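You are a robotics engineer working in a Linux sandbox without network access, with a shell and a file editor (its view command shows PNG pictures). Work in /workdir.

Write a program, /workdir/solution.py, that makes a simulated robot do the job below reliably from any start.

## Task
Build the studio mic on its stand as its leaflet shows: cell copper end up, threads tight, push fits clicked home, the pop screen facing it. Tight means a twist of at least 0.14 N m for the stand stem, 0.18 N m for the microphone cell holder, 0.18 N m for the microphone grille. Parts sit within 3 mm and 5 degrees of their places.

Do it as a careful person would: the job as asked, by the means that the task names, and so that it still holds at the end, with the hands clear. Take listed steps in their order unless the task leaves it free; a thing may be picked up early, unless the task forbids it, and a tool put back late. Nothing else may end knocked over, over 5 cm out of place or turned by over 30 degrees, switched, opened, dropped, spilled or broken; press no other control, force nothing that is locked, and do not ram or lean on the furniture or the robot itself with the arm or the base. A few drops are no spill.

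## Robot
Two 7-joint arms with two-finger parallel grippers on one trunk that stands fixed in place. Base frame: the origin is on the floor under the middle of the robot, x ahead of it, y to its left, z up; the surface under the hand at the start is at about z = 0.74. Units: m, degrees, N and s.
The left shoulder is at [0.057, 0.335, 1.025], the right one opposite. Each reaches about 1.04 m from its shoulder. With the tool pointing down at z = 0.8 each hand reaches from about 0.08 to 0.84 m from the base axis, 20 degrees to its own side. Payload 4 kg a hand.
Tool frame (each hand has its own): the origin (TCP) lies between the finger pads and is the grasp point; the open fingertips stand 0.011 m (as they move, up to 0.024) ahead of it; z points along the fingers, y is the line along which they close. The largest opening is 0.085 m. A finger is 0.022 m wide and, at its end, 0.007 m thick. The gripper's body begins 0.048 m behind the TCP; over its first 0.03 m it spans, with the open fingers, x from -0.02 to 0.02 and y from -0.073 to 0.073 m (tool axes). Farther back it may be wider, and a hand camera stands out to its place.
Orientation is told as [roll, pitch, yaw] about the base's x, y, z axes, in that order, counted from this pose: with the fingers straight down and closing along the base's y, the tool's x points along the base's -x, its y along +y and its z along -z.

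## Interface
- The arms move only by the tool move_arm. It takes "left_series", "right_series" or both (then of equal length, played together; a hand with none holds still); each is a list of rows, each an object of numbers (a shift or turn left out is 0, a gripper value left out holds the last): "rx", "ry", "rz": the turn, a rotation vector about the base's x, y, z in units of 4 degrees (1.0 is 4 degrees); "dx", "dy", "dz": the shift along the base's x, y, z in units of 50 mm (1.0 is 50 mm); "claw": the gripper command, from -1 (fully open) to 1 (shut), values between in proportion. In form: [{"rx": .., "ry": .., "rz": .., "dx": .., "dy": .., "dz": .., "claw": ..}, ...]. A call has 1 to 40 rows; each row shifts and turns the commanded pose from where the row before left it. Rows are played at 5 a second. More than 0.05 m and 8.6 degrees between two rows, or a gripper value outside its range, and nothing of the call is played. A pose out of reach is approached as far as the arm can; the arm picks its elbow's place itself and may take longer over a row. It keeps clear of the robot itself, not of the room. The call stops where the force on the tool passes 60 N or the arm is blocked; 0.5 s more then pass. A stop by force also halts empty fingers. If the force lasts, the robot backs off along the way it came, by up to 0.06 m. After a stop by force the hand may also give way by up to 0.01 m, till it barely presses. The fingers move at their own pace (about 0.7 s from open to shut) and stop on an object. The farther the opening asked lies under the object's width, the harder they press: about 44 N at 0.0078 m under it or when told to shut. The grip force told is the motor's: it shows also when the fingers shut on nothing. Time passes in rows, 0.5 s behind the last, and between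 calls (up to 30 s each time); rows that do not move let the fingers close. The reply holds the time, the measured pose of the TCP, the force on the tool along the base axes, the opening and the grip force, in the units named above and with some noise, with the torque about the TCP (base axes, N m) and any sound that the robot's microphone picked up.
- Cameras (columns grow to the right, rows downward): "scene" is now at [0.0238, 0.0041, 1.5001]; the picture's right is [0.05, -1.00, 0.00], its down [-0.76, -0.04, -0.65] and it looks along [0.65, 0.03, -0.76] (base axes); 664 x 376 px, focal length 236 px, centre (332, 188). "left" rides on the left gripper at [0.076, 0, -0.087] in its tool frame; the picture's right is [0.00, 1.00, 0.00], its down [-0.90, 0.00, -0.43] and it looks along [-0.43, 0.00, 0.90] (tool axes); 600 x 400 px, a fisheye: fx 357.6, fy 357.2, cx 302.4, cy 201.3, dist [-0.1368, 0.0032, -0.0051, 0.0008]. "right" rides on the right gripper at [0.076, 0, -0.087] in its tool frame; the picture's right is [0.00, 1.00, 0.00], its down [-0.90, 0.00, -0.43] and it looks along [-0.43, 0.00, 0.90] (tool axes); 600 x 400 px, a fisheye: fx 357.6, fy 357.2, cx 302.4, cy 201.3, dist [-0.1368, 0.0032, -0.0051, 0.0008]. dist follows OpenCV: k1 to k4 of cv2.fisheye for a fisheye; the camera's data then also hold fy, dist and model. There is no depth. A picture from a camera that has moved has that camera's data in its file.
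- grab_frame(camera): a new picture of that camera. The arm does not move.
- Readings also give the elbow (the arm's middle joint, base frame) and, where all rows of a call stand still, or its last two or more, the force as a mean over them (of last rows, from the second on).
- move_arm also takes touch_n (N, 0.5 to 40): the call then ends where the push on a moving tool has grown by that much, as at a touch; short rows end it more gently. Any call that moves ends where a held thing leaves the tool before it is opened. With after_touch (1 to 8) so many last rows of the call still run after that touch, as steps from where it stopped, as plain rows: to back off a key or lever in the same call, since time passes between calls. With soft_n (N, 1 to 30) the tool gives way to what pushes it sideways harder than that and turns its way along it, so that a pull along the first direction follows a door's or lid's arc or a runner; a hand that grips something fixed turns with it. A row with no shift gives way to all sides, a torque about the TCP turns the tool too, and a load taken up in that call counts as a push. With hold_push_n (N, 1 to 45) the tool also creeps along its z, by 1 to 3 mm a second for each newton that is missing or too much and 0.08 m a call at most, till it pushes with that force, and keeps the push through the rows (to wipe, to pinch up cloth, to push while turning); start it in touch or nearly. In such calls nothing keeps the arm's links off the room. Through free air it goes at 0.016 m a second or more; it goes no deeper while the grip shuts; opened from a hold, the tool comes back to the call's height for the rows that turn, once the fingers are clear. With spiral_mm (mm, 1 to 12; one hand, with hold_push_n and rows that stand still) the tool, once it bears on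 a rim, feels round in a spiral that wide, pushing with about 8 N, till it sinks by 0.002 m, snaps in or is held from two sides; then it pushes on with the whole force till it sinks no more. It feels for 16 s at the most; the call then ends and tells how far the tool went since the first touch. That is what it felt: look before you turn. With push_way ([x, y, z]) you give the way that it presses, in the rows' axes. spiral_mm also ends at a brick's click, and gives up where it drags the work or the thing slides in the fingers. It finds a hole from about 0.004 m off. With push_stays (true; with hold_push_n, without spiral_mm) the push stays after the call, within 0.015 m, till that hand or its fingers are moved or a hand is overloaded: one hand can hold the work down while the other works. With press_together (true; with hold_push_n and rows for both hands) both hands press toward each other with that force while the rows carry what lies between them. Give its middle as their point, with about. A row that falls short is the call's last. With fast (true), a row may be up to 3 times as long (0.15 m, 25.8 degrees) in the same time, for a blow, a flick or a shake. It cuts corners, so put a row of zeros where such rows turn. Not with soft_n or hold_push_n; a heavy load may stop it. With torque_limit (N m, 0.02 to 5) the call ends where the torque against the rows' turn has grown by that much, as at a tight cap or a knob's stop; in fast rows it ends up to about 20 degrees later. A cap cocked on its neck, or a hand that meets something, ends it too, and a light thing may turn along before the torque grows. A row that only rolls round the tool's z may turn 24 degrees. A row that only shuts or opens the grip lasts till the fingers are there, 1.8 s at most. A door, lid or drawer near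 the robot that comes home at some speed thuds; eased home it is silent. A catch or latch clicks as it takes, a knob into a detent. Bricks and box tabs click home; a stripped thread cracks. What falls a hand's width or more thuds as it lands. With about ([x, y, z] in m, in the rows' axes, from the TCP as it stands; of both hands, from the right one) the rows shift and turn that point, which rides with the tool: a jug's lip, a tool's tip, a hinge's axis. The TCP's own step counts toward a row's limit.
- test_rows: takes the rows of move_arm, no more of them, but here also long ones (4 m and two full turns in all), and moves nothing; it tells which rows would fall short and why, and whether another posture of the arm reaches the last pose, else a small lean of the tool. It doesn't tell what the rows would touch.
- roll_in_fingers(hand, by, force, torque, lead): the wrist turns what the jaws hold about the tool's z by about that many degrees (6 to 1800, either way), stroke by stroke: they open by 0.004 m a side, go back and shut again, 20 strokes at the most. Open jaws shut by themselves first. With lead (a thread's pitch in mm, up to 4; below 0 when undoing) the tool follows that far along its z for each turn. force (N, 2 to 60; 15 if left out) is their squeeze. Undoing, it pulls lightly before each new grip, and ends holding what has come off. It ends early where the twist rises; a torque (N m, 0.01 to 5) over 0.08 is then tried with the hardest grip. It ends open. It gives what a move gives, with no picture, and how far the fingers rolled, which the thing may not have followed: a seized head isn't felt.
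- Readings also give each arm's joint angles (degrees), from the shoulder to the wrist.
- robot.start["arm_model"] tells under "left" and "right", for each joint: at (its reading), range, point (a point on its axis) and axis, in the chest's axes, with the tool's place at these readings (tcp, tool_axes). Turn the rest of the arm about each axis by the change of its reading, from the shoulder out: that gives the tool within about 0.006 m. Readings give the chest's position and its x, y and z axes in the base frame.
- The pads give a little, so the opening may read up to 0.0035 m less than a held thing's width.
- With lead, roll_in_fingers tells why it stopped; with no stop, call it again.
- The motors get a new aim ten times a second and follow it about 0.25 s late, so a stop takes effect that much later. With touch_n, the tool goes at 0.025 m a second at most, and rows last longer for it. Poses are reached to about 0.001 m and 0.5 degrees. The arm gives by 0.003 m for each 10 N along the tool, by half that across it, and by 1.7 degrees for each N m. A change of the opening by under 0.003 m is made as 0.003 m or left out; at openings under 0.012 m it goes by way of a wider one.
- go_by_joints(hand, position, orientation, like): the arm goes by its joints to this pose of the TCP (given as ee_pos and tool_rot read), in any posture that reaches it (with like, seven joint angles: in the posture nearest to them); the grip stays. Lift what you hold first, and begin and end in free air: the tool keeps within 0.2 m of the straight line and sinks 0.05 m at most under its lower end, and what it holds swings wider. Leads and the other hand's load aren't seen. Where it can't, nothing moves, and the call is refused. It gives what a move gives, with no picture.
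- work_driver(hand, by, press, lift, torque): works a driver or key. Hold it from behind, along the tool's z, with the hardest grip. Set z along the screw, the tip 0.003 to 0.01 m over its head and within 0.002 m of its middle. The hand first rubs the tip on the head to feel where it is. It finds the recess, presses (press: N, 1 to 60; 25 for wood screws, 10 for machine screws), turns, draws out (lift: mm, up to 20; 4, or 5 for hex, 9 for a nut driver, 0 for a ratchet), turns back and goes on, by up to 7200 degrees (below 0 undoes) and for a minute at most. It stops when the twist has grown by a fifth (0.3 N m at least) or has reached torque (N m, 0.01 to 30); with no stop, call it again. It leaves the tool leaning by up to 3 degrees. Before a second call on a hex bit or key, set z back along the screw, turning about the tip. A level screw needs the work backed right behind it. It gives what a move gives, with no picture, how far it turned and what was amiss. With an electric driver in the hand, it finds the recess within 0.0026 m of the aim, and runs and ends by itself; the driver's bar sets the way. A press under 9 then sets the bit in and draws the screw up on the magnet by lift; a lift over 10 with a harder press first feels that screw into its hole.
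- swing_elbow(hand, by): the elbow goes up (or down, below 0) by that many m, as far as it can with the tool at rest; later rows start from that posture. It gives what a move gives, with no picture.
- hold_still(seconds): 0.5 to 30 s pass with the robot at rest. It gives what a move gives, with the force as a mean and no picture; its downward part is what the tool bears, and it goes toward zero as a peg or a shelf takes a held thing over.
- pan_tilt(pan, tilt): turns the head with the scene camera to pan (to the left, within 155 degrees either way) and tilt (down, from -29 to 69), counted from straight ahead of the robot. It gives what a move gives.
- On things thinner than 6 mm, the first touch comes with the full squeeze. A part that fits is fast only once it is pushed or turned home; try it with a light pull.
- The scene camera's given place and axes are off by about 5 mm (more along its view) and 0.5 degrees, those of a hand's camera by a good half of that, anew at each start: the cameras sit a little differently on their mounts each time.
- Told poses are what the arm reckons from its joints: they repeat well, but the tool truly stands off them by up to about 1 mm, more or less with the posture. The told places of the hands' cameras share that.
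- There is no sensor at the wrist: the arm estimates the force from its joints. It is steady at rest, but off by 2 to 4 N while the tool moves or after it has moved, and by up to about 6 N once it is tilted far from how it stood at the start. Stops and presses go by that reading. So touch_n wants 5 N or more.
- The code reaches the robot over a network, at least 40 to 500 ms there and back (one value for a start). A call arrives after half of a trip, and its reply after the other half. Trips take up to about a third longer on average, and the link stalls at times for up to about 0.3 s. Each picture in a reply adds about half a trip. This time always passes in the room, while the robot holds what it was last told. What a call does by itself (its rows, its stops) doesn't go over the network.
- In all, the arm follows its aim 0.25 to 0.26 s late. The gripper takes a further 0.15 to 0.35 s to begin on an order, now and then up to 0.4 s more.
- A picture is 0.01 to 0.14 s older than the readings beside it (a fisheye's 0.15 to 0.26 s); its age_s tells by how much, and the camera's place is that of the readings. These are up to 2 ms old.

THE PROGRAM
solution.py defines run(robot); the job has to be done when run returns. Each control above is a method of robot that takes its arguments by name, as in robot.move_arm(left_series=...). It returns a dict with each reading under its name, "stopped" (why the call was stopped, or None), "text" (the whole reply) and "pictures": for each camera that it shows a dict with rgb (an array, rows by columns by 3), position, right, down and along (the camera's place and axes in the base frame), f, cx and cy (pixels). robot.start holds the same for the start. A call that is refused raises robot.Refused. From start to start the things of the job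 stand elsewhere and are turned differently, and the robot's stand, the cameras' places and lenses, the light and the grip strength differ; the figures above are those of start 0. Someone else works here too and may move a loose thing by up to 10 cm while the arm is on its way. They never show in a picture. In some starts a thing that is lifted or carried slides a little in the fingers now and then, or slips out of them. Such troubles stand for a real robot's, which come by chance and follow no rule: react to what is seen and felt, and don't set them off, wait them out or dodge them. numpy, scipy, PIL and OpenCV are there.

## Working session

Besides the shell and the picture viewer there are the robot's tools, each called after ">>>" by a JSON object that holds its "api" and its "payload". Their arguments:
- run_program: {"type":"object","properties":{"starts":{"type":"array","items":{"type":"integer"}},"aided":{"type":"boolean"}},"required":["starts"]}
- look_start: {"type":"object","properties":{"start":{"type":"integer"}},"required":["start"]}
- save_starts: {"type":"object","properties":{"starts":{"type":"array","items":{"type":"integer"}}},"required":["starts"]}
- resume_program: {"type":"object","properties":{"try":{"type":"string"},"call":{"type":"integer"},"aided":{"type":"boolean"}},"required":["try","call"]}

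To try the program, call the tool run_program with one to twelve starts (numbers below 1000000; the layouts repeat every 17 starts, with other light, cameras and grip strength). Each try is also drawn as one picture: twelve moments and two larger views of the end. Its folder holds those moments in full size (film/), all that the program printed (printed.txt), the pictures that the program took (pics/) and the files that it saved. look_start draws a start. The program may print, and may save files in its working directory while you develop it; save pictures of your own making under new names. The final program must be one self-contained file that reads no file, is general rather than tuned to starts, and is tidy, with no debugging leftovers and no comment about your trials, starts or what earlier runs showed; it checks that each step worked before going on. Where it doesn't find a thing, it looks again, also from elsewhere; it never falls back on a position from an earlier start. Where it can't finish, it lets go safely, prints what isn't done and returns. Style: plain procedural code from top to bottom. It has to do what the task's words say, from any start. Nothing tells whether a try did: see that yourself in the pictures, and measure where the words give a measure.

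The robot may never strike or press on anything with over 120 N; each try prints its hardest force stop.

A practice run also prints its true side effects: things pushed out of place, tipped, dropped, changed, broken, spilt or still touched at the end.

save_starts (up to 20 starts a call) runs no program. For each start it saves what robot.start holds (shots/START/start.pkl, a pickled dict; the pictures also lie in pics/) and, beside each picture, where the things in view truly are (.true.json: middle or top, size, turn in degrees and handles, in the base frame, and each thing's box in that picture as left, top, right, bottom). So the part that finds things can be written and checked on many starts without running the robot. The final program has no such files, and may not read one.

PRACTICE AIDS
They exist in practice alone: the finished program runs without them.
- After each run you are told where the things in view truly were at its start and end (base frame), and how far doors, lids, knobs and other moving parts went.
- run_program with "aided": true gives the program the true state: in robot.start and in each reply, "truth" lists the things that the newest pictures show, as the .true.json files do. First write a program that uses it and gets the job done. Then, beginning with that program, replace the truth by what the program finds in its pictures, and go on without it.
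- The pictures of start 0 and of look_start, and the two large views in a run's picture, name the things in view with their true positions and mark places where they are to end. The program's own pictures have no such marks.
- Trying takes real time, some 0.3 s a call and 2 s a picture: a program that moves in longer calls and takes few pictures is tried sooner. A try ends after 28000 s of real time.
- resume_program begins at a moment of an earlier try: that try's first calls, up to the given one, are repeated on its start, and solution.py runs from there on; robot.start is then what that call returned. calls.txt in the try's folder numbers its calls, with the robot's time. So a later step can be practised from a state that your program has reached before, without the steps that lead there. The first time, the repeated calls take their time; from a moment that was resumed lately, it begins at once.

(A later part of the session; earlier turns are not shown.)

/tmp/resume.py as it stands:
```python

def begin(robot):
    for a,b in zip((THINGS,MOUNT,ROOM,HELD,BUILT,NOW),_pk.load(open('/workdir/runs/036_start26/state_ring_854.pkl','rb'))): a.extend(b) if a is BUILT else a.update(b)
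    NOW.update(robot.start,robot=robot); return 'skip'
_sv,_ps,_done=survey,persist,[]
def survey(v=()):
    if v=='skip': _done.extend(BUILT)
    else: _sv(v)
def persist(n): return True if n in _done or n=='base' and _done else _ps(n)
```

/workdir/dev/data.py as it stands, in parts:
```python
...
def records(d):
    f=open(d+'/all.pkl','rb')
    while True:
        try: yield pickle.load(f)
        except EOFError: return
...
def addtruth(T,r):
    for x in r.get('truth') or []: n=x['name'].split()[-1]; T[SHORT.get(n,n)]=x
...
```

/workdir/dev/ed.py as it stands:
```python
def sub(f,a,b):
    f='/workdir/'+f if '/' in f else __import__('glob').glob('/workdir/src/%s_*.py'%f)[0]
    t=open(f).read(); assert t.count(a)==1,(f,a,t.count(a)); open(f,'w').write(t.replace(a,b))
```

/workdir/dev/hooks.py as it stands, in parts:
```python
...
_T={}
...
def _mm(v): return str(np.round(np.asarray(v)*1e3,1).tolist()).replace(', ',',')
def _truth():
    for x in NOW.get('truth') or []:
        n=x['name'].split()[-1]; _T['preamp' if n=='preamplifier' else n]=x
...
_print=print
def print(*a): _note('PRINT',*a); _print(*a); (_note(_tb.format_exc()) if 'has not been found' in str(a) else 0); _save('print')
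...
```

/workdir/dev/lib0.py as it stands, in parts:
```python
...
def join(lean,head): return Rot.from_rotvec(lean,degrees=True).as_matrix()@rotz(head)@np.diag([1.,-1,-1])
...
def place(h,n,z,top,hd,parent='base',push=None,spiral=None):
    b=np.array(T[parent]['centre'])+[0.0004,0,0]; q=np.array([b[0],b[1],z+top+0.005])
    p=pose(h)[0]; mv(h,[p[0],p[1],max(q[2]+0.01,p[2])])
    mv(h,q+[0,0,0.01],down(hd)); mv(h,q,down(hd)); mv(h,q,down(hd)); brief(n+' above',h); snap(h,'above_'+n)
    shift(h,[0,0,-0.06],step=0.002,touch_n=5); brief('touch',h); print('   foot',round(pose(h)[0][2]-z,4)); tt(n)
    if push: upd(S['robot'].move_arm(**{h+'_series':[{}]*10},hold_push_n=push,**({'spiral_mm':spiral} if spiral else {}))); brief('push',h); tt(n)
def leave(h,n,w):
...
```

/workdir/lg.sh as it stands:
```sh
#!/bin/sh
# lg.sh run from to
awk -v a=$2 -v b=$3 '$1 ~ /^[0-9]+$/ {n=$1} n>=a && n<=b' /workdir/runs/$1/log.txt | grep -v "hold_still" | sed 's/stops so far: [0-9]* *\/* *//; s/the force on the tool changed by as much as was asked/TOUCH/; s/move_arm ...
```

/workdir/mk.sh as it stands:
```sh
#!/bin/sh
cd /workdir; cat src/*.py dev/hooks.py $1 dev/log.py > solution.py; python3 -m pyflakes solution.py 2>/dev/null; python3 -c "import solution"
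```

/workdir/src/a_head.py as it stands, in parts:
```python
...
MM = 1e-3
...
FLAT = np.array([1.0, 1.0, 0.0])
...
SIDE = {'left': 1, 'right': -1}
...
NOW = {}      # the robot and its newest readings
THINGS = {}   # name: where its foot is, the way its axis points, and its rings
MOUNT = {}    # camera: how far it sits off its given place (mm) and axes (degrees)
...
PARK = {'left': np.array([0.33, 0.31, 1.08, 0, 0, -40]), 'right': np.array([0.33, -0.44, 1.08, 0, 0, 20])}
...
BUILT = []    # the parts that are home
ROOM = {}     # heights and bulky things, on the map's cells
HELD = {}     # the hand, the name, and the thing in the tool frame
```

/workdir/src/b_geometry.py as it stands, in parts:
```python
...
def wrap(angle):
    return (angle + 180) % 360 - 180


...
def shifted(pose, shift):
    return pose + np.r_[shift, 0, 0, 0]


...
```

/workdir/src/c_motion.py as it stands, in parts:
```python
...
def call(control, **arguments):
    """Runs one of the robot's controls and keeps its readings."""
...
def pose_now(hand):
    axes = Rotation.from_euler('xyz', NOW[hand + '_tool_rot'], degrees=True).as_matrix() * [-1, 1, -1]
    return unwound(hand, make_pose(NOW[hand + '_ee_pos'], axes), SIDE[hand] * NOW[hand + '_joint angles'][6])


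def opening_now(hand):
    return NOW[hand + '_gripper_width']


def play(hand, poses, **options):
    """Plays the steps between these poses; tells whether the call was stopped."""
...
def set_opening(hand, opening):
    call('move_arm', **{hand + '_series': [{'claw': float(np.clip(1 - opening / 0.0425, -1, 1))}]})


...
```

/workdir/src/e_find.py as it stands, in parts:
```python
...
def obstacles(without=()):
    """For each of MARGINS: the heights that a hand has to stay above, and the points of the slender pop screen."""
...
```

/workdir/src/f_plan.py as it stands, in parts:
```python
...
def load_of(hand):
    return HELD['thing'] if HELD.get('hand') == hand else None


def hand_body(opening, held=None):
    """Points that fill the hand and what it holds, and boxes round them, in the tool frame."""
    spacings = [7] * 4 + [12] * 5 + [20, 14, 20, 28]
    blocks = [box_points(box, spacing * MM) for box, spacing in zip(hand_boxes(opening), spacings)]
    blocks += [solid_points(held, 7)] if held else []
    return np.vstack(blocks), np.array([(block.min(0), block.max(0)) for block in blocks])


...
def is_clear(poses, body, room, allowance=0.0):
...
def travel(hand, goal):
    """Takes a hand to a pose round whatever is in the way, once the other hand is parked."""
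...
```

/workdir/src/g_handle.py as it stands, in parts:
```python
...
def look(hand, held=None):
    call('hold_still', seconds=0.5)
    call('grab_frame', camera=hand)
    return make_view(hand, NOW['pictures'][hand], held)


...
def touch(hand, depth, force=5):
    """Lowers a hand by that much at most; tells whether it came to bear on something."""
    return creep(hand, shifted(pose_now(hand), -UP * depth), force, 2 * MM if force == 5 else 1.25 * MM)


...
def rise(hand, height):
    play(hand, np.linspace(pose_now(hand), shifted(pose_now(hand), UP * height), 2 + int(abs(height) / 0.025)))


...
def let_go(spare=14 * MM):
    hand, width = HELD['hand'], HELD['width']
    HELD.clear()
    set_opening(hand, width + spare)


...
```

View /workdir/v/a.png

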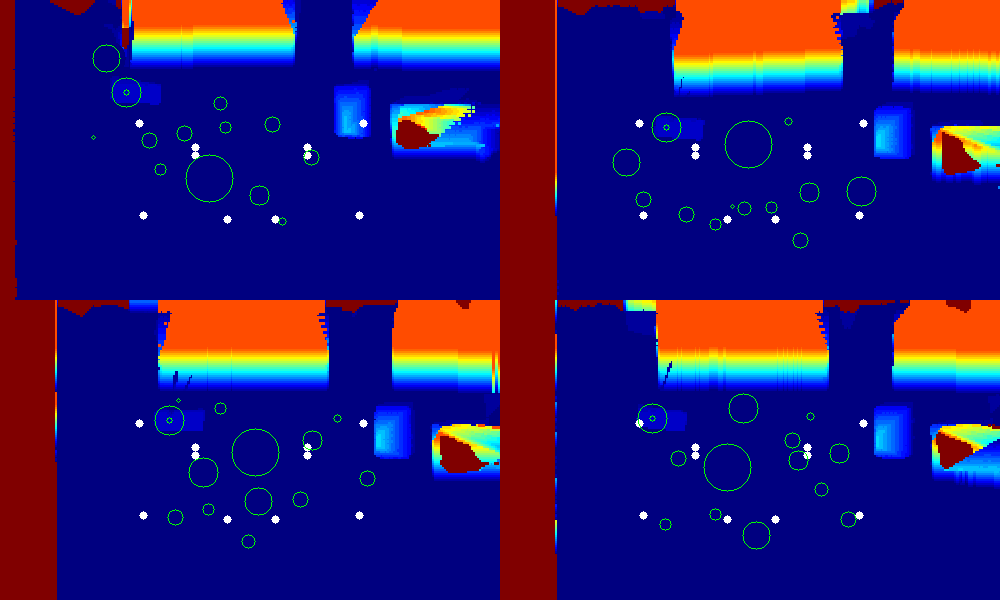

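```bash
cd /workdir && cat > /tmp/a.py <<'E'
import sys,glob,pickle; sys.path.insert(0,'dev')
from data import *
for r in ('038_start56','038_start62','038_start66','037_start26'):
    last=None;T={}
    for n,name,kw,rd,p in records('runs/'+r):
        addtruth(T,rd)
        if 'liner' in T and (last is None or np.linalg.norm(np.array(T['liner']['centre'])-last)>.03) and r.endswith('56'): last=np.array(T['liner']['centre']); print(n,last)
        for h in('left','right'):
            c=kw.get(h+'_series',[{}])[0].get('claw')
            if c and abs(c-(1-30.8/42.5))<.003: print(r,n,rd[h+'_gripper_width'],rd[h+'_grip_force'])
E
python3 /tmp/a.py; grep -h " hold " runs/03[5-8]*/notes.txt | awk '{print $4,$5,$6}' | sort | awk '{a[$1]=a[$1]" "$3 ($2=="False"?"F":"")} END{for(k in a)print k,a[k]}'
```

```text
1 [ 0.49 -0.05  0.75]
581 [ 0.42 -0.06  0.75]
038_start56 583 0.0312 0.0
038_start56 591 0.0312 0.1
038_start62 647 0.0313 1.3
038_start62 673 0.0316 1.0
038_start62 680 0.0316 1.5
038_start66 821 0.0307 1.3
038_start66 826 0.0312 1.4
037_start26 113 0.0313 0.6
037_start26 120 0.0313 0.5
037_start26 148 0.0316 0.7
037_start26 152 0.0308 0.1
capsule  0.77F 0.68 0.70 0.73 0.79 0.80 0.80 0.83
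spacer  0.76 0.77 0.80 0.84 0.84 0.88
preamp  0.76F 0.48 0.49 0.51 0.56 0.60 0.65 0.70 0.71 0.71 0.73 0.73 0.74 0.75 0.75 0.75 0.76 0.76 0.78 0.79
cell  0.41 0.59 0.60 0.65 0.66 0.68 0.73
liner  0.88F 0.84 0.85 0.85 0.87 0.94
grille  0.73 0.78 0.79
damper  0.73 0.78 0.80 0.82 0.82 0.86
ring  0.68F 0.70F 0.49 0.52 0.52 0.55 0.56 0.57 0.60 0.61 0.61 0.62 0.64 0.64 0.64 0.64 0.64 0.65 0.66 0.66 0.67 0.67 0.68 0.70 0.70 0.70 0.71 0.71
sleeve:  fingers
holder  0.83F 0.64 0.64 0.68 0.69 0.70 0.70 0.71 0.72 0.72 0.72 0.73 0.74 0.74 0.75 0.86 0.92
stem  0.68F 0.77F 0.82F 0.85F 0.64 0.70 0.71 0.73 0.73 0.74 0.75 0.76 0.76 0.78 0.80 0.80 0.83 0.83 0.84 0.84 0.84 0.89 0.89
sleeve  0.58F 0.37 0.46 0.49 0.51 0.54 0.56 0.58 0.71 0.73 0.74 0.81 0.81 0.88
```

```bash
cd /workdir && PYTHONPATH=dev python3 - <<'E'
from ed import sub
sub('c','''def move(hand, goal):''','''def untwist(hand):
    """A parked arm's upper arm stands upright, where its first and third joints can wind against each other."""
    joints = list(NOW[hand + '_joint angles'])
    if abs(joints[2]) > 45:
        call('go_by_joints', hand=hand, position=list(NOW[hand + '_ee_pos']), orientation=list(NOW[hand + '_tool_rot']),
             like=[wrap(joints[0] - joints[2]), -5, 0, joints[3], 0, *joints[5:]])


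def move(hand, goal):''')
sub('f','''    NOW['haven'][hand] = way[-1]
''','''    NOW['haven'][hand] = way[-1]
    if goal is PARK[hand]:
        untwist(hand)
''')
sub('h','''        move(hand, PARK[hand])
    return views''','''        move(hand, PARK[hand])
        untwist(hand)
    return views''')
sub('g','''        pose = np.array([x, y * SIDE[hand], 1.03, 0, -lean, heading * SIDE[hand]])
        travel(hand, shifted(pose, NOW['chance'].uniform(-0.03, 0, 3) * FLAT * min(NOW['whim'], 1)))
        views.append(look(hand, load_of(hand)))
''','''        for inward in (0, 0.04, 0.08):
            pose = np.array([x - inward, (y - inward) * SIDE[hand], 1.03, 0, -lean, heading * SIDE[hand]])
            pose = shifted(pose, NOW['chance'].uniform(-0.03, 0, 3) * FLAT * min(NOW['whim'], 1))
            if is_clear(pose[None], hand_body(opening_now(hand), load_of(hand)), obstacles()[0]):
                travel(hand, pose)
                views.append(look(hand, load_of(hand)))
                break
''')
sub('g','''    if max(scores) < 0.2:
        raise RuntimeError(f'the {HELD["name"]} is not to be seen in the fingers')
''','''    if max(scores) < 0.2:
        if NOW[HELD['hand'] + '_grip_force'] > 5 and opening_now(HELD['hand']) > 3 * MM:
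            return False
        let_go()
        raise RuntimeError('the fingers are empty')
''')
sub('h','5.15:\n            THINGS','5.35:\n            THINGS')
sub('h','elif 5.15','elif 5.35')
E
./mk.sh
```

```text
(no output)
```

>>> {"api": "run_program", "payload": {"starts": [51,52,53,54], "aided": true}}

```text
start 51: the program ran to its end; ended at 1646 s after 883 calls; force stops 0; side effects: none; picture: runs/039_start51/film.png
truly, at the start (base frame, m): microphone stand base middle [0.561, 0.104, 0.755], turned -88.0 degrees; brass spacer middle [0.689, 0.064, 0.744], turned 156.0 degrees; orange rubber damper middle [0.748, 0.077, 0.744], turned -108.0 degrees; copper-topped cell middle [0.664, 0.394, 0.765], turned 29.0 degrees; red trim ring middle [0.655, 0.254, 0.744], turned 38.0 degrees; yellow foam liner middle [0.584, 0.227, 0.754], turned 160.0 degrees; stand stem middle [0.519, -0.021, 0.753], turned 119.0 degrees; microphone cell holder middle [0.861, 0.36, 0.761], turned 172.0 degrees; blue microphone sleeve middle [0.696, -0.053, 0.773], turned -95.0 degrees; microphone preamplifier middle [0.674, 0.165, 0.759], turned -3.0 degrees; microphone capsule middle [0.455, -0.078, 0.751], turned -41.0 degrees; microphone grille middle [0.614, -0.149, 0.763], turned -72.0 degrees; pop screen middle [0.776, 0.31, 0.855], turned -94.0 degrees
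truly, at the end (base frame, m): microphone stand base middle [0.55, 0.087, 0.755], turned -90.0 degrees; brass spacer middle [0.549, 0.087, 0.784], turned 128.0 degrees; orange rubber damper middle [0.549, 0.088, 0.792], turned -63.0 degrees; red trim ring middle [0.55, 0.087, 0.891], turned 22.0 degrees; yellow foam liner middle [0.549, 0.087, 0.919], turned 143.0 degrees; stand stem middle [0.55, 0.087, 0.782], turned -131.0 degrees; microphone cell holder middle [0.55, 0.087, 0.826], turned 42.0 degrees; blue microphone sleeve middle [0.55, 0.087, 0.847], turned -90.0 degrees; microphone preamplifier middle [0.55, 0.087, 0.894], turned -1.0 degrees; microphone grille middle [0.614, -0.149, 0.763], turned -72.0 degrees; pop screen middle [0.776, 0.31, 0.855], turned -94.0 degrees; valve guard middle [0.645, -0.46, 0.881], turned -90.0 degrees; brass thumb nut middle [0.645, -0.363, 0.895], turned -90.0 degrees; brass thumb nut middle [0.645, -0.557, 0.895], turned -90.0 degrees; valve middle [0.645, -0.46, 0.828], turned -90.0 degrees; valve middle [0.645, -0.41, 0.828], turned -90.0 degrees
the preamp sinks 4.5 mm into the sleeve
liner: the liner is neither to be seen nor on the stand
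liner: the liner is neither to be seen nor on the stand
liner: the liner is neither to be seen nor on the stand
liner: the liner is neither to be seen nor on the stand
not done: liner, grille, screen

start 52: the program ran to its end; ended at 21 s after 11 calls; force stops 0; side effects: none; picture: runs/039_start52/film.png
truly, at the start (base frame, m): microphone stand base middle [0.696, 0.018, 0.755], turned -175.0 degrees; brass spacer middle [0.508, 0.121, 0.744], turned 94.0 degrees; orange rubber damper middle [0.499, -0.036, 0.744], turned 42.0 degrees; copper-topped cell middle [0.445, 0.071, 0.765], turned 93.0 degrees; red trim ring middle [0.575, 0.335, 0.744], turned -94.0 degrees; yellow foam liner middle [0.472, 0.203, 0.754], turned -74.0 degrees; stand stem middle [0.71, -0.096, 0.753], turned 138.0 degrees; microphone cell holder middle [0.699, -0.174, 0.761], turned -176.0 degrees; blue microphone sleeve middle [0.44, -0.144, 0.761], turned 70.0 degrees; microphone preamplifier middle [0.674, 0.251, 0.759], turned 159.0 degrees; microphone capsule middle [0.584, 0.012, 0.751], turned 110.0 degrees; microphone grille middle [0.38, 0.013, 0.763], turned -143.0 degrees; pop screen middle [0.594, 0.216, 0.855], turned -86.0 degrees; peg board middle [0.596, 0.191, 0.754], turned -86.0 degrees; brass thumb nut middle [0.595, -0.463, 0.895], turned -90.0 degrees
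truly, at the end (base frame, m): microphone stand base middle [0.696, 0.018, 0.755], turned -175.0 degrees; brass spacer middle [0.508, 0.121, 0.744], turned 94.0 degrees; orange rubber damper middle [0.499, -0.036, 0.744], turned 42.0 degrees; copper-topped cell middle [0.445, 0.071, 0.765], turned 93.0 degrees; red trim ring middle [0.575, 0.335, 0.744], turned -94.0 degrees; yellow foam liner middle [0.472, 0.203, 0.754], turned -74.0 degrees; stand stem middle [0.71, -0.096, 0.753], turned 138.0 degrees; microphone cell holder middle [0.699, -0.174, 0.761], turned -176.0 degrees; blue microphone sleeve middle [0.44, -0.144, 0.761], turned 70.0 degrees; microphone preamplifier middle [0.674, 0.251, 0.759], turned 159.0 degrees; microphone capsule middle [0.584, 0.012, 0.751], turned 110.0 degrees; microphone grille middle [0.38, 0.013, 0.763], turned -143.0 degrees; pop screen middle [0.594, 0.216, 0.855], turned -86.0 degrees; brass thumb nut middle [0.595, -0.463, 0.895], turned -90.0 degrees; valve guard middle [0.595, -0.56, 0.881], turned -90.0 degrees; valve middle [0.595, -0.51, 0.828], turned -90.0 degrees
the left arm was stopped: stopped in row 6 (left hand): the arm was blocked (upper arm on something outside); the commanded pose is now the measured one
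not done: stem, spacer, damper, holder, cell, sleeve, preamp, capsule, ring, liner, grille, screen

start 53: the program ran to its end; ended at 1803 s after 918 calls; force stops 0; side effects: none; picture: runs/039_start53/film.png
truly, at the start (base frame, m): microphone stand base middle [0.624, 0.016, 0.755], turned -90.0 degrees; brass spacer middle [0.461, -0.047, 0.744], turned -5.0 degrees; orange rubber damper middle [0.511, 0.143, 0.744], turned -3.0 degrees; copper-topped cell middle [0.432, 0.187, 0.765], turned -107.0 degrees; red trim ring middle [0.623, 0.148, 0.744], turned 6.0 degrees; yellow foam liner middle [0.624, -0.13, 0.754], turned 5.0 degrees; stand stem middle [0.413, -0.232, 0.753], turned -98.0 degrees; microphone cell holder middle [0.522, 0.007, 0.761], turned -90.0 degrees; blue microphone sleeve middle [0.532, -0.225, 0.761], turned -164.0 degrees; microphone preamplifier middle [0.606, 0.274, 0.759], turned 96.0 degrees; microphone capsule middle [0.675, -0.118, 0.751], turned -68.0 degrees; microphone grille middle [0.654, -0.228, 0.763], turned 65.0 degrees; pop screen middle [0.702, 0.25, 0.855], turned -84.0 degrees; brass thumb nut middle [0.595, -0.463, 0.895], turned -90.0 degrees
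truly, at the end (base frame, m): microphone stand base middle [0.604, 0.018, 0.755], turned -88.0 degrees; red trim ring middle [0.604, 0.017, 0.898], turned -4.0 degrees; yellow foam liner middle [0.624, -0.13, 0.754], turned 5.0 degrees; stand stem middle [0.604, 0.018, 0.782], turned 79.0 degrees; microphone cell holder middle [0.604, 0.018, 0.826], turned 28.0 degrees; blue microphone sleeve middle [0.604, 0.018, 0.847], turned 93.0 degrees; microphone preamplifier middle [0.604, 0.018, 0.894], turned 137.0 degrees; microphone capsule middle [0.604, 0.018, 0.916], turned -55.0 degrees; microphone grille middle [0.654, -0.228, 0.763], turned 65.0 degrees; pop screen middle [0.702, 0.25, 0.855], turned -84.0 degrees; brass thumb nut middle [0.595, -0.463, 0.895], turned -90.0 degrees; valve guard middle [0.595, -0.56, 0.881], turned -90.0 degrees; valve middle [0.595, -0.51, 0.828], turned -90.0 degrees; valve middle [0.595, -0.56, 0.828], turned -90.0 degrees; brass thumb nut middle [0.595, -0.657, 0.895], turned -90.0 degrees; valve middle [0.595, -0.61, 0.828], turned -90.0 degrees
the preamp sinks 5.7 mm into the sleeve
the preamp sinks 4.8 mm into the sleeve
ring: the ring is not home
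ring: the ring is not home
ring: the ring is not home
ring: the ring is not home
not done: ring, liner, grille, screen

start 54: the program ran to its end; ended at 1935 s after 887 calls; force stops 0; side effects: none; picture: runs/039_start54/film.png
truly, at the start (base frame, m): microphone stand base middle [0.667, 0.015, 0.755], turned -76.0 degrees; brass spacer middle [0.416, 0.175, 0.744], turned 70.0 degrees; orange rubber damper middle [0.541, -0.035, 0.744], turned -160.0 degrees; copper-topped cell middle [0.427, 0.087, 0.765], turned 103.0 degrees; red trim ring middle [0.376, 0.095, 0.744], turned 0.0 degrees; yellow foam liner middle [0.66, -0.223, 0.754], turned 71.0 degrees; stand stem middle [0.639, -0.127, 0.753], turned -149.0 degrees; microphone cell holder middle [0.533, 0.122, 0.761], turned -170.0 degrees; blue microphone sleeve middle [0.427, 0.02, 0.761], turned 169.0 degrees; microphone preamplifier middle [0.523, 0.266, 0.759], turned -170.0 degrees; microphone capsule middle [0.544, -0.136, 0.751], turned 172.0 degrees; microphone grille middle [0.574, -0.232, 0.763], turned -32.0 degrees; pop screen middle [0.643, 0.259, 0.855], turned -89.0 degrees; brass thumb nut middle [0.595, -0.463, 0.895], turned -90.0 degrees
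truly, at the end (base frame, m): microphone stand base middle [0.613, 0.005, 0.755], turned -77.0 degrees; red trim ring middle [0.613, 0.005, 0.89], turned -39.0 degrees; stand stem middle [0.613, 0.005, 0.782], turned 67.0 degrees; microphone cell holder middle [0.613, 0.005, 0.826], turned 40.0 degrees; blue microphone sleeve middle [0.613, 0.005, 0.847], turned -144.0 degrees; microphone preamplifier middle [0.613, 0.005, 0.893], turned 127.0 degrees; microphone grille middle [0.613, 0.005, 0.918], turned -60.0 degrees; pop screen middle [0.568, -0.006, 0.861], turned 104.0 degrees; brass thumb nut middle [0.595, -0.463, 0.895], turned -90.0 degrees; valve guard middle [0.595, -0.56, 0.881], turned -90.0 degrees; valve middle [0.595, -0.51, 0.828], turned -90.0 degrees; valve middle [0.595, -0.56, 0.828], turned -90.0 degrees; brass thumb nut middle [0.595, -0.657, 0.895], turned -90.0 degrees; valve middle [0.595, -0.61, 0.828], turned -90.0 degrees; valve amplifier volume knob middle [0.55, -0.648, 0.767], turned to 0.0 degrees (shut -135.0, open 135.0); valve amplifier middle [0.627, -0.56, 0.82], turned -90.0 degrees
truly, parts that move: valve amplifier volume knob turns from -135 (shut) to 135 (open) degrees: 0 at the start, 0 to 0 on the way, 0 at the end
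sleeve: the fingers did not get hold of the preamp
the preamp sinks 4.8 mm into the sleeve
ring: the ring is not home
ring: the ring is not home
not done: nothing
```

```bash
cd /workdir; ./lg.sh 039_start52 5 11 150; for r in 51 53 54; do echo == $r; sed -n '/STEP ring/,$p' runs/039_start$r/notes.txt | egrep -v "confirm|survey" | cut -c1-80 | head -24 | tr '\n' ';'; echo; done
```

```text
5 9.2 left=2 p[0.4,0.2904,1.0895] r[-0.1,-0.2,-3.1] q[79,17,94,96,-17,85,-160] ey0.21 F[-1.8,2.0,1.3] Mz0.04 w0.0852
6 10.8 swing_elbow hand=left by=0.1 p[0.4004,0.29,1.0895] r[-0.1,0.0,-3.1] q[73,8,78,96,-8,83,-172] ey0.27 F[-1.5,0.3,0.6] Mz0.02 w0.0852 | left OOR: 
7 12.8 left=6 p[0.3864,0.2937,1.0878] r[-0.2,-0.1,-46.9] q[71,2,69,98,-2,81,-135] ey0.31 F[0.5,-0.5,1.9] Mz-0.05 w0.0852
8 14.7 left=6 p[0.3716,0.2982,1.0863] r[0.1,0.0,-90.1] q[72,-3,64,100,2,81,-97] ey0.34 F[-0.7,2.2,0.9] Mz0.08 w0.0852
9 16.7 left=6 p[0.3578,0.3023,1.0843] r[0.2,-0.2,-133.3] q[82,-10,68,102,9,81,-62] ey0.39 F[-1.2,0.1,1.0] Mz0.15 w0.0852
10 17.7 swing_elbow hand=left by=0.1 p[0.3579,0.3022,1.0843] r[0.1,-0.2,-133.1] q[82,-9,68,102,9,81,-62] ey0.39 F[-1.2,0.1,1.0] Mz0.15 w0.0852 | left 
11 20.6 left=6 p[0.3473,0.3067,1.0809] r[-2.3,0.4,-169.3] q[88,-14,66,104,15,83,-35] ey0.43 F[-1.3,0.3,1.1] Mz-0.06 w0.0852 | the left upper arm leant
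# PRINT the left arm was stopped: stopped in row 6 (left hand): the arm was blocked (upper arm on something outside); the commanded pose is now the me
# PRINT not done: stem, spacer, damper, holder, cell, sleeve, preamp, capsule, ring, liner, grille, screen
== 51
595 1211 STEP ring;595 1211 take ring left [0.0, -0.0, -10.0] c2.0;620 1246  hold ring True 0.46 [-0.4,-0.5,24.0] [0.0,0.8,0.1] tilt0.0;620 1246 lineup ring relerr [0.6,-0.1] crown-whole [0.1,-0.0];625 1254 in ring [-0.1,-0.3,163.3];630 1263 top ring 14.1 ;636 1277 top ring -2.2 ;637 1279 STEP liner;637 1279 take liner left [0.0, -0.0, -10.0] c1.8;665 1314  hold liner True 0.93 [-0.2,-0.6,40.1] [0.6,1.3,-0.1] tilt0.0;665 1314 lineup liner relerr [0.0,-0.5] crown-whole [0.0,-0.0];670 1321 in liner [0.1,-0.5,166.4];675 1330 PRINT liner: the liner is neither to be seen nor on the stand;726 1410 PRINT liner: the liner is neither to be seen nor on the stand;776 1486 top liner -3.5 ;781 1492 PRINT liner: the liner is neither to be seen nor on the stand;832 1569 PRINT liner: the liner is neither to be seen nor on the stand;883 1646 PRINT not done: liner, grille, screen;
== 53
633 1312 STEP ring;633 1312 take ring left [0.0, -0.0, -20.0] c1.9;660 1359  hold ring True 0.57 [-0.9,0.1,24.0] [-0.8,-0.1,-0.3] tilt0.0;660 1359 lineup ring relerr [0.5,-0.4] crown-whole [0.0,-0.0];665 1367 in ring [0.4,-0.3,163.3];670 1377 top ring 15.2 ;676 1389 top ring 14.9 ;677 1390 PRINT ring: the ring is not home;729 1477 top ring 15.0 ;734 1486 top ring 15.1 ;740 1499 top ring 15.0 ;741 1500 PRINT ring: the ring is not home;791 1587 top ring 15.0 ;796 1597 top ring 14.8 ;802 1611 top ring 8.4 ;803 1612 PRINT ring: the ring is not home;854 1696 top ring 8.2 ;859 1706 top ring 7.8 ;865 1720 top ring 7.4 ;866 1721 PRINT ring: the ring is not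 home;918 1803 PRINT not done: ring, liner, grille, screen;
== 54
620 1353 STEP ring;620 1353 take ring left [0.0, -0.0, -40.0] c2.9;645 1395  hold ring True 0.56 [-1.8,0.7,24.0] [-2.0,1.1,0.5] tilt0.0;645 1395 lineup ring relerr [1.1,-0.0] crown-whole [-0.2,0.0];650 1404 in ring [-0.3,0.0,163.3];655 1414 top ring 15.9 ;661 1426 top ring 15.6 ;662 1427 PRINT ring: the ring is not home;712 1514 top ring 15.5 ;718 1527 top ring 8.2 ;719 1528 PRINT ring: the ring is not home;769 1614 top ring 8.3 ;775 1628 top ring 0.7 ;776 1630 STEP liner;776 1630 take liner right [0.0, -0.0, -0.0] c2.0;804 1675  hold liner True 0.90 [-0.8,0.1,38.8] [-0.3,0.4,0.2] tilt0.0;804 1675 lineup liner relerr [-0.3,0.3] crown-whole [0.0,-0.1];809 1683 in liner [0.2,-0.1,165.9];814 1691 top liner -2.3 ;815 1692 STEP grille;815 1692 take grille right [0.0, -0.0, 10.0] c1.8;840 1733  hold grille True 0.82 [0.1,-0.0,35.0] [-1.0,0.6,-0.0] tilt0.0;840 1733 lineup grille relerr [0.3,0.0] crown-whole [-0.1,-0.2];845 1742 in grille [-0.1,0.1,157.5];
```

```bash
cd /workdir && for r in runs/03[789]*; do echo $r $(grep " top " $r/notes.txt | awk '{printf "%s %s, ",substr($4,1,3),$5}'); done; cat > /tmp/a.py <<'E'
import sys,glob,pickle; sys.path.insert(0,'dev')
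from data import *
for r,rg in (('039_start53',[(664,677),(795,803)]),('039_start54',[(649,662),(711,719),(768,775)]),('039_start51',[(624,637)])):
    T={}; print(r)
    for n,name,kw,rd,p in records('runs/'+r):
        addtruth(T,rd)
        for h in('left','right'):
          if any(a<=n<=b for a,b in rg) and h+'_series' in kw and 'touch_n' in kw:
            b=np.array(T['preamp']['centre']);b[2]=.74
            print(n,h[0],kw.get('touch_n'),np.round((np.array(rd[h+'_ee_pos'])-b)*1e3,1),rd[h+'_wrist_force'],rd[h+'_gripper_width'],'ring',np.round((np.array(T['ring']['centre'])-b)*1e3),T['ring']['tilt'])
E
python3 /tmp/a.py | tr -s ' '
```

```text
runs/037_start26 rin 15.2, rin -1.2, lin -0.7, gri 0.2,
runs/038_start51
runs/038_start56 ste -2.4, spa -0.7, dam -0.7, hol -0.8, cel 0.0, sle -1.2, sle -2.3, pre -0.4, pre -1.4, cap -1.4, cap -2.7, rin 15.1, rin -1.4,
runs/038_start62 ste -1.1, spa -0.9, dam -1.0, hol -1.2, cel 0.0, sle -0.2, sle -1.1, pre -0.4, pre -1.5, cap -0.5, cap -1.6, rin 13.6, rin -1.7, lin -1.5, gri -1.0,
runs/038_start66 ste -1.1, spa -1.3, dam -1.0, hol -1.0, cel -0.1, sle -0.2, sle -1.2, pre -1.0, pre -2.2, cap -0.4, cap -1.7, rin 14.7, rin -1.2, lin -2.9, gri -0.8,
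runs/039_start51 ste -0.7, spa -2.0, dam -0.5, hol -1.7, cel -0.8, sle 0.4, sle -0.8, pre 0.2, pre -0.9, cap -1.3, cap -2.5, rin 14.1, rin -2.2, lin -3.5,
runs/039_start52
runs/039_start53 ste -1.0, spa -1.2, dam -1.0, hol -1.1, cel -0.2, sle 0.2, sle -0.9, pre -0.4, pre -1.8, cap -0.2, cap -1.3, rin 15.2, rin 14.9, rin 15.0, rin 15.1, rin 15.0, rin 15.0, rin 14.8, rin 8.4, rin 8.2, rin 7.8, rin 7.4,
runs/039_start54 ste -0.4, spa -0.3, dam 0.1, hol -0.1, cel 0.8, sle 0.7, sle -0.3, pre -0.4, pre -1.6, cap -0.6, cap -1.7, rin 15.9, rin 15.6, rin 15.5, rin 8.2, rin 8.3, rin 0.7, lin -2.3, gri -0.4,
039_start53
665 l 5 [ 0.8 -0.2 187.3] [-0.1, 1.3, 1.0] 0.0428 ring [ 0. 0. 167.] 0
669 l 5 [ 0.8 0.3 193.8] [1.4, 3.8, 1.9] 0.0367 ring [ 0. 0. 167.] 0
670 l 5 [ 0.8 0.2 193.8] [-0.5, 1.8, 1.5] 0.0367 ring [ 1. 0. 167.] 0
671 l 14 [ 1.2 -0.1 193.5] [-1.0, 1.9, 1.5] 0.0367 ring [ 1. 0. 167.] 2
675 l 5 [ -0.7 0.1 193.5] [0.5, 2.8, 2.4] 0.0367 ring [ 1. 0. 167.] 2
676 l 5 [ -0.7 0. 193.5] [-1.1, 2.3, 1.4] 0.0367 ring [ 1. 0. 167.] 2
795 l 5 [ 0. 0.9 193.4] [-0.4, 2.7, 2.3] 0.0367 ring [ 1. 0. 167.] 2
796 l 5 [ 0. 0.9 193.4] [-1.1, 3.1, 1.8] 0.0367 ring [ 1. 0. 167.] 2
797 l 14 [ -0.2 1. 187.2] [0.5, 1.7, 1.8] 0.0367 ring [ 0. 0. 160.] 6
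801 l 5 [ -0.4 0.7 215. ] [0.6, 3.1, 0.3] 0.0367 ring [ 0. -1. 160.] 6
802 l 5 [ 0.1 1.7 187. ] [-0.1, 1.6, 1.2] 0.0367 ring [ 0. 0. 159.] 7
039_start54
650 l 5 [ 0.8 0.8 187.3] [0.1, -0.7, 2.9] 0.0428 ring [ 0. 0. 167.] 0
654 l 5 [ 1.1 0.1 194.5] [-0.9, -0.7, 2.0] 0.0375 ring [ 1. 0. 167.] 0
655 l 5 [ 1.3 0.2 194.5] [-0.8, -0.7, 1.3] 0.0375 ring [ 0. 0. 167.] 0
656 l 14 [ 0.7 -0.6 195.2] [-1.2, -1.8, 3.0] 0.0275 ring [ 1. 0. 167.] 2
660 l 5 [ -1. 1.6 194.2] [-0.5, -0.8, 3.3] 0.038 ring [ 1. 0. 167.] 2
661 l 5 [ -0.9 1.5 194.2] [-0.7, -0.6, 3.6] 0.038 ring [ 1. 0. 167.] 2
711 l 5 [ 2.6 1.4 194.2] [0.8, -0.7, 2.1] 0.038 ring [ 1. 0. 167.] 2
712 l 5 [ 2.6 1.4 194.1] [0.7, -0.5, 2.0] 0.038 ring [ 1. 0. 166.] 2
713 l 14 [ 3.9 2. 187.7] [-1.2, -1.4, 2.1] 0.0333 ring [ 0. 0. 159.] 8
717 l 5 [ 0.3 0.6 186.9] [0.4, -1.2, 2.4] 0.0372 ring [ 0. 0. 159.] 8
718 l 5 [ 0.4 0.4 186.8] [0.2, -1.0, 2.4] 0.0372 ring [ 0. 0. 159.] 8
768 l 5 [ -0.9 0.9 186.9] [2.0, -0.6, 2.2] 0.0372 ring [ 0. 0. 159.] 7
769 l 5 [ -0.8 0.9 186.9] [1.7, -0.3, 1.5] 0.0372 ring [ 0. 0. 159.] 7
770 l 14 [ -0.9 0.9 179.6] [0.9, -1.6, 1.8] 0.0372 ring [ 0. 0. 152.] 3
774 l 5 [ 0.4 0.9 179.5] [-0.7, 0.1, 2.7] 0.0372 ring [ 0. 0. 152.] 3
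775 l 5 [ 0.3 0.9 179.3] [-0.8, 0.1, 3.0] 0.0372 ring [ 0. 0. 152.] 3
039_start51
625 l 5 [ 0.6 -0.2 187.3] [0.5, 0.3, 0.3] 0.0428 ring [ 0. 0. 167.] 0
629 l 5 [ 0.8 -0.4 192.9] [0.2, 0.2, 1.7] 0.0377 ring [ 1. -1. 167.] 1
630 l 5 [ 0.9 -0.4 192.7] [-0.2, -1.1, 0.7] 0.0377 ring [ 1. -1. 167.] 2
631 l 14 [ 0. -0.1 176.5] [1.4, -0.3, 1.2] 0.0377 ring [ 0. 0. 151.] 0
635 l 5 [ 0.3 -0.3 176.4] [-0.9, -0.9, 0.9] 0.0377 ring [ 0. 0. 151.] 0
636 l 5 [ 0.4 -0.4 176.4] [-0.6, -0.7, 0.7] 0.0377 ring [ 0. 0. 151.] 0
```

```bash
cd /workdir && ls dev; ls runs | tr '\n' ' '; cat > /tmp/a.py <<'E'
import sys,glob,pickle,os; sys.path.insert(0,'dev')
from data import *
for r in sorted(glob.glob('runs/*')):
    if not os.path.exists(r+'/all.pkl'): continue
    T={}; out=[]; last=None
    for n,name,kw,rd,p in records(r):
        addtruth(T,rd)
        if 'ring' in T and 'preamp' in T:
            d=(np.array(T['ring']['centre'])-T['preamp']['centre'])*1e3
            if np.hypot(*d[:2])<4 and d[2]<15.5:
                k=(round(d[2]),T['ring']['tilt'],round((T['ring']['yaw']-T['preamp']['yaw'])%360))
                if last is None or abs(k[0]-last[0])>1 or abs(k[2]-last[2])>4: out.append('%d%s:%s'%(n,''.join(x[0] for x in kw if x in('touch_n','hold_push_n','spiral_mm','soft_n')),str(k).replace(' ',''))); last=k
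    if out: print('\n',r,' '.join(out[:12]),end='')
E
python3 /tmp/a.py
```

```text
data.py
e1.py
e10.py
e11.py
e12.py
e13.py
e14.py
e15.py
e2.py
e3.py
e4.py
e5.py
e6.py
e7.py
e8.py
e9.py
ed.py
geo.py
hooks.py
ih.py
lib0.py
log.py
maps.py
p1.py
p2.py
p3.py
s1.py
s2.py
sm.py
t1.py
t2.py
t3.py
t4.py
t5.py
t6.py
t7.py
t8.py
tc.py
vis0.py
002_start0 003_start9 004_start0 004_start9 006_start9 007_start9 008_start9 009_start9 010_start9 011_start9 012_start9 013_start9 014_start9 015_start9 016_start9 017_start9 018_start9 019_start9 020_start9 021_start9 022_start9 023_start9 024_start9 025_start26 025_start43 026_start26 027_start26 028_start26 029_start26 030_start26 031_start26 032_start17 032_start18 033_start34 033_start35 033_start36 033_start37 033_start38 033_start39 033_start40 033_start41 034_start42 034_start45 034_start48 034_start49 035_start26 035_start42 036_start26 036_start42 037_start26 038_start51 038_start56 038_start62 038_start66 039_start51 039_start52 039_start53 039_start54 
 runs/013_start9 61t:(14,0,168)
 runs/024_start9 182t:(13,0,197) 184hs:(10,0,199) 186hs:(8,1,198)
 runs/025_start26 287t:(14,1,177) 292t:(-2,1,176)
 runs/025_start43 284t:(14,0,178) 289t:(12,3,177)
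 runs/026_start26 1:(-2,1,176)
 runs/028_start26 1:(-3,0,176)
 runs/029_start26 1:(-3,0,176)
 runs/030_start26 1:(-3,0,176) 18:(-1,71,178)
 runs/031_start26 1:(-3,0,176)
 runs/036_start26 902t:(14,0,158) 1174t:(14,3,168) 1386t:(14,0,207) 1807t:(14,1,200) 2018t:(14,2,167) 2116t:(14,1,124)
 runs/036_start42 1352t:(14,0,85) 1482t:(12,7,86) 1487t:(14,6,86) 1631t:(14,0,28) 1781t:(14,5,23) 1976t:(14,180,317) 2301t:(14,0,208)
 runs/037_start26 86t:(14,0,148) 93t:(-3,0,148)
 runs/038_start56 560t:(14,0,268) 566t:(-3,0,268)
 runs/038_start62 622t:(13,0,293) 628t:(-3,0,293)
 runs/038_start66 798t:(14,0,174) 804t:(-3,0,174)
 runs/039_start51 625t:(13,0,22) 631t:(-3,0,23)
 runs/039_start53 665t:(13,0,219) 797t:(6,6,219) 860t:(4,7,219)
 runs/039_start54 650t:(14,0,195) 713t:(6,8,194) 770t:(-1,3,194) 847:(-3,0,193)
```

```bash
cd /workdir && cat > ex.sh <<'E'
#!/bin/sh
# ex.sh run state file : builds a solution that loads the state and runs experiment() of the file
cd /workdir; f=$(ls runs/$1/state_$2*.pkl | head -1)
cat $3 > /tmp/resume.py
cat >> /tmp/resume.py <<F

def run(robot):
    for a,b in zip((THINGS,MOUNT,ROOM,HELD,BUILT,NOW),_pk.load(open('/workdir/$f','rb'))): a.extend(b) if a is BUILT else a.update(b)
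    NOW.update(robot.start,robot=robot); experiment()
F
./mk.sh /tmp/resume.py
E
chmod +x ex.sh; cat > /tmp/x.py <<'E'

def show(tag,h='left'):
    _truth(); b=np.array(_T['preamp']['centre']); b[2]=.74
    _print(tag,_mm(pose_now(h)[:3]-b),NOW[h+'_wrist_force'],opening_now(h),_mm(np.array(_T['ring']['centre'])-b),_T['ring']['tilt'])
def experiment():
    for f in (7,10,14,18,24,30,35):
        touch('left',pose_now('left')[2]-0.905,f); show(f)
        if pose_now('left')[2]<0.9105: break
E
./ex.sh 039_start53 ring /tmp/x.py
```

```text
(no output)
```

>>> {"api": "resume_program", "payload": {"try": "039_start53", "call": 665, "aided": true}}

```text
start 53: the program ran to its end; ended at 1387 s after 7 calls; force stops 0; side effects: mc preamp is still touched; mc band is still touched; picture: runs/040_start53/film.png
truly, at the start (base frame, m): microphone stand base middle [0.624, 0.016, 0.755], turned -90.0 degrees; brass spacer middle [0.461, -0.047, 0.744], turned -5.0 degrees; orange rubber damper middle [0.511, 0.143, 0.744], turned -3.0 degrees; copper-topped cell middle [0.432, 0.187, 0.765], turned -107.0 degrees; red trim ring middle [0.623, 0.148, 0.744], turned 6.0 degrees; yellow foam liner middle [0.624, -0.13, 0.754], turned 5.0 degrees; stand stem middle [0.413, -0.232, 0.753], turned -98.0 degrees; microphone cell holder middle [0.522, 0.007, 0.761], turned -90.0 degrees; blue microphone sleeve middle [0.532, -0.225, 0.761], turned -164.0 degrees; microphone preamplifier middle [0.606, 0.274, 0.759], turned 96.0 degrees; microphone capsule middle [0.675, -0.118, 0.751], turned -68.0 degrees; microphone grille middle [0.654, -0.228, 0.763], turned 65.0 degrees; pop screen middle [0.702, 0.25, 0.855], turned -84.0 degrees; brass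 thumb nut middle [0.595, -0.463, 0.895], turned -90.0 degrees
truly, at the end (base frame, m): microphone stand base middle [0.604, 0.018, 0.755], turned -88.0 degrees; brass spacer middle [0.604, 0.017, 0.784], turned 8.0 degrees; orange rubber damper middle [0.604, 0.017, 0.792], turned -12.0 degrees; copper-topped cell middle [0.604, 0.017, 0.846], turned -117.0 degrees; red trim ring middle [0.604, 0.017, 0.9], turned 2.0 degrees; yellow foam liner middle [0.624, -0.13, 0.754], turned 5.0 degrees; stand stem middle [0.604, 0.018, 0.782], turned 79.0 degrees; microphone cell holder middle [0.604, 0.017, 0.826], turned 28.0 degrees; blue microphone sleeve middle [0.604, 0.017, 0.847], turned 94.0 degrees; microphone preamplifier middle [0.604, 0.017, 0.893], turned 141.0 degrees; microphone capsule middle [0.604, 0.017, 0.916], turned -51.0 degrees; microphone grille middle [0.654, -0.228, 0.763], turned 65.0 degrees; pop screen middle [0.702, 0.25, 0.855], turned -84.0 degrees; microphone leaflet middle [0.852, -0.026, 0.873], turned -91.0 degrees; peg board middle [0.705, 0.225, 0.754], turned -84.0 degrees; brass thumb nut middle [0.595, -0.463, 0.895], turned -90.0 degrees
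7 [0.7,-0.2,187.2] [-0.2, 1.2, 1.5] 0.0428 [0.0,0.0,167.0] 0
10 [0.8,-0.3,187.2] [-0.1, 0.9, 1.4] 0.0428 [1.0,0.0,167.0] 0
14 [1.0,-0.4,186.6] [0.3, 0.4, 0.9] 0.0428 [1.0,0.0,167.0] 2
18 [0.9,-1.3,180.1] [0.2, 2.6, 1.8] 0.0428 [0.0,-1.0,161.0] 14
24 [1.2,-0.3,179.9] [-5.6, 4.7, 21.2] 0.0428 [1.0,0.0,160.0] 14
30 [2.6,-1.2,171.0] [-4.4, 2.9, 27.2] 0.0424 [1.0,0.0,160.0] 13
35 [3.1,-1.6,167.8] [-5.9, 3.7, 31.7] 0.042 [0.0,0.0,160.0] 13
```

```bash
cd /workdir && cat > /tmp/show.py <<'E'

def show(tag,h='left'):
    _truth(); b=np.array(_T['preamp']['centre']); b[2]=.74
    _print(tag,_mm(pose_now(h)[:3]-b),NOW[h+'_wrist_force'][2],opening_now(h),_mm(np.array(_T['ring']['centre'])-b),_T['ring']['tilt'],(_T['ring']['yaw']-_T['preamp']['yaw'])%360)
E
cat /tmp/show.py - > /tmp/x.py <<'E'
def experiment():
    h='left'
    for k in range(9):
        rise(h,.003); p=pose_now(h); play(h,np.array([p,p+[0,0,0,0,0,-5]]))
        touch(h,pose_now(h)[2]-0.905,7); show(k)
        if pose_now(h)[2]<0.925: break
    look(h)
E
./ex.sh 039_start53 ring /tmp/x.py
```

```text
(no output)
```

>>> {"api": "resume_program", "payload": {"try": "039_start53", "call": 665, "aided": true}}

```text
start 53: the program ran to its end; ended at 1408 s after 29 calls; force stops 0; side effects: mc band is still touched; picture: runs/041_start53/film.png
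truly, at the start (base frame, m): microphone stand base middle [0.624, 0.016, 0.755], turned -90.0 degrees; brass spacer middle [0.461, -0.047, 0.744], turned -5.0 degrees; orange rubber damper middle [0.511, 0.143, 0.744], turned -3.0 degrees; copper-topped cell middle [0.432, 0.187, 0.765], turned -107.0 degrees; red trim ring middle [0.623, 0.148, 0.744], turned 6.0 degrees; yellow foam liner middle [0.624, -0.13, 0.754], turned 5.0 degrees; stand stem middle [0.413, -0.232, 0.753], turned -98.0 degrees; microphone cell holder middle [0.522, 0.007, 0.761], turned -90.0 degrees; blue microphone sleeve middle [0.532, -0.225, 0.761], turned -164.0 degrees; microphone preamplifier middle [0.606, 0.274, 0.759], turned 96.0 degrees; microphone capsule middle [0.675, -0.118, 0.751], turned -68.0 degrees; microphone grille middle [0.654, -0.228, 0.763], turned 65.0 degrees; pop screen middle [0.702, 0.25, 0.855], turned -84.0 degrees; brass thumb nut middle [0.595, -0.463, 0.895], turned -90.0 degrees
truly, at the end (base frame, m): microphone stand base middle [0.604, 0.018, 0.755], turned -88.0 degrees; red trim ring middle [0.605, 0.017, 0.907], turned -49.0 degrees; yellow foam liner middle [0.624, -0.13, 0.754], turned 5.0 degrees; stand stem middle [0.604, 0.018, 0.782], turned 79.0 degrees; microphone cell holder middle [0.604, 0.018, 0.826], turned 28.0 degrees; blue microphone sleeve middle [0.604, 0.018, 0.847], turned 93.0 degrees; microphone preamplifier middle [0.604, 0.018, 0.894], turned 137.0 degrees; microphone capsule middle [0.604, 0.018, 0.916], turned -55.0 degrees; microphone grille middle [0.654, -0.228, 0.763], turned 65.0 degrees; pop screen middle [0.702, 0.25, 0.855], turned -84.0 degrees; microphone leaflet middle [0.852, -0.026, 0.873], turned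 -91.0 degrees; peg board middle [0.705, 0.225, 0.754], turned -84.0 degrees; brass thumb nut middle [0.595, -0.463, 0.895], turned -90.0 degrees; valve guard middle [0.595, -0.56, 0.881], turned -90.0 degrees; valve middle [0.595, -0.51, 0.828], turned -90.0 degrees; valve middle [0.595, -0.56, 0.828], turned -90.0 degrees
0 [1.0,-1.1,187.2] 1.8 0.0428 [1.0,-1.0,167.0] 0 214.0
1 [0.8,-1.4,187.3] 0.0 0.0428 [1.0,-1.0,167.0] 0 209.0
2 [0.6,-1.4,187.0] 1.1 0.0428 [0.0,-1.0,167.0] 0 204.0
3 [0.4,-0.1,186.9] 0.7 0.0428 [0.0,1.0,167.0] 1 199.0
4 [0.5,0.0,187.1] 1.3 0.0428 [0.0,1.0,167.0] 1 194.0
5 [0.4,-0.3,187.3] 0.7 0.0428 [0.0,0.0,167.0] 1 189.0
6 [0.3,-0.4,187.2] 1.3 0.0428 [0.0,0.0,167.0] 1 184.0
7 [0.7,-1.2,187.1] 2.0 0.0428 [0.0,0.0,167.0] 1 179.0
8 [0.3,-0.3,187.2] 2.5 0.0428 [1.0,0.0,167.0] 1 174.0
```

```bash
cd /workdir && ls runs/041_start53/c*.png; ls v | head -30; python3 - <<'E'
import cv2,numpy as np,glob
a=cv2.imread(glob.glob('/workdir/runs/041_start53/c0*.png')[0])[160:340,210:400]
b=cv2.imread('/workdir/runs/039_start53/c0660.png')[110:290,210:400]
cv2.imwrite('/workdir/v/a.png',cv2.resize(np.hstack([a,b]),None,fx=3,fy=3,interpolation=cv2.INTER_CUBIC))
E
```

```text
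runs/041_start53/c0029.png
a.png
b.png
c.png
geo.png
scenes0.png
scenes1.png
```

View /workdir/v/a.png

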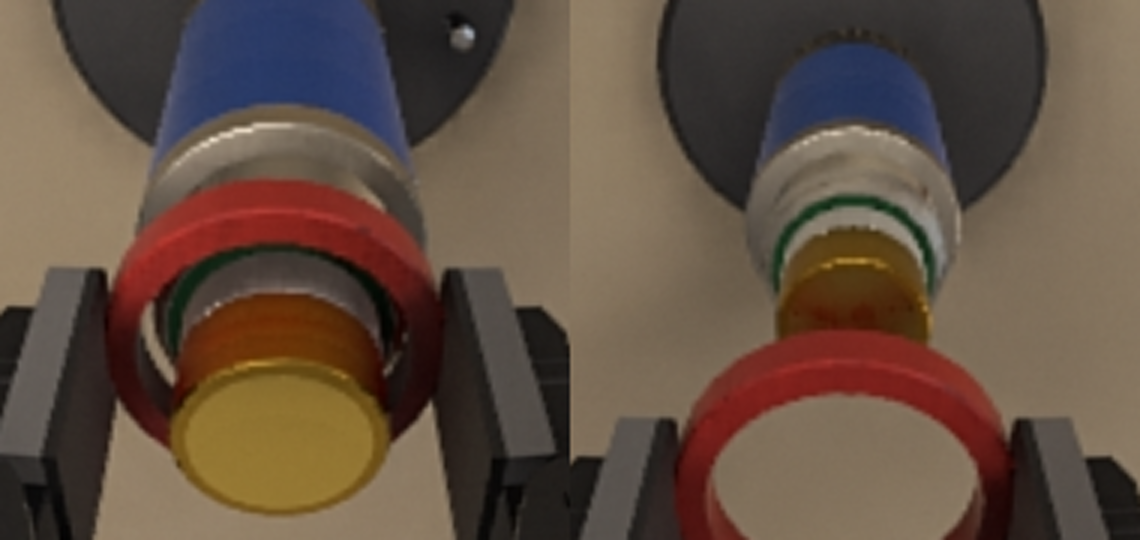

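```bash
cd /workdir && cat /tmp/show.py - > /tmp/x.py <<'E'
def experiment():
    h='left'
    set_opening(h,.057); rise(h,.012); set_opening(h,.037)
    touch(h,.02); show(5)
    for f in (25,30,35):
        touch(h,pose_now(h)[2]-0.905,f); show(f)
        if pose_now(h)[2]<0.918: break
E
./ex.sh 039_start53 ring /tmp/x.py
```

```text
(no output)
```

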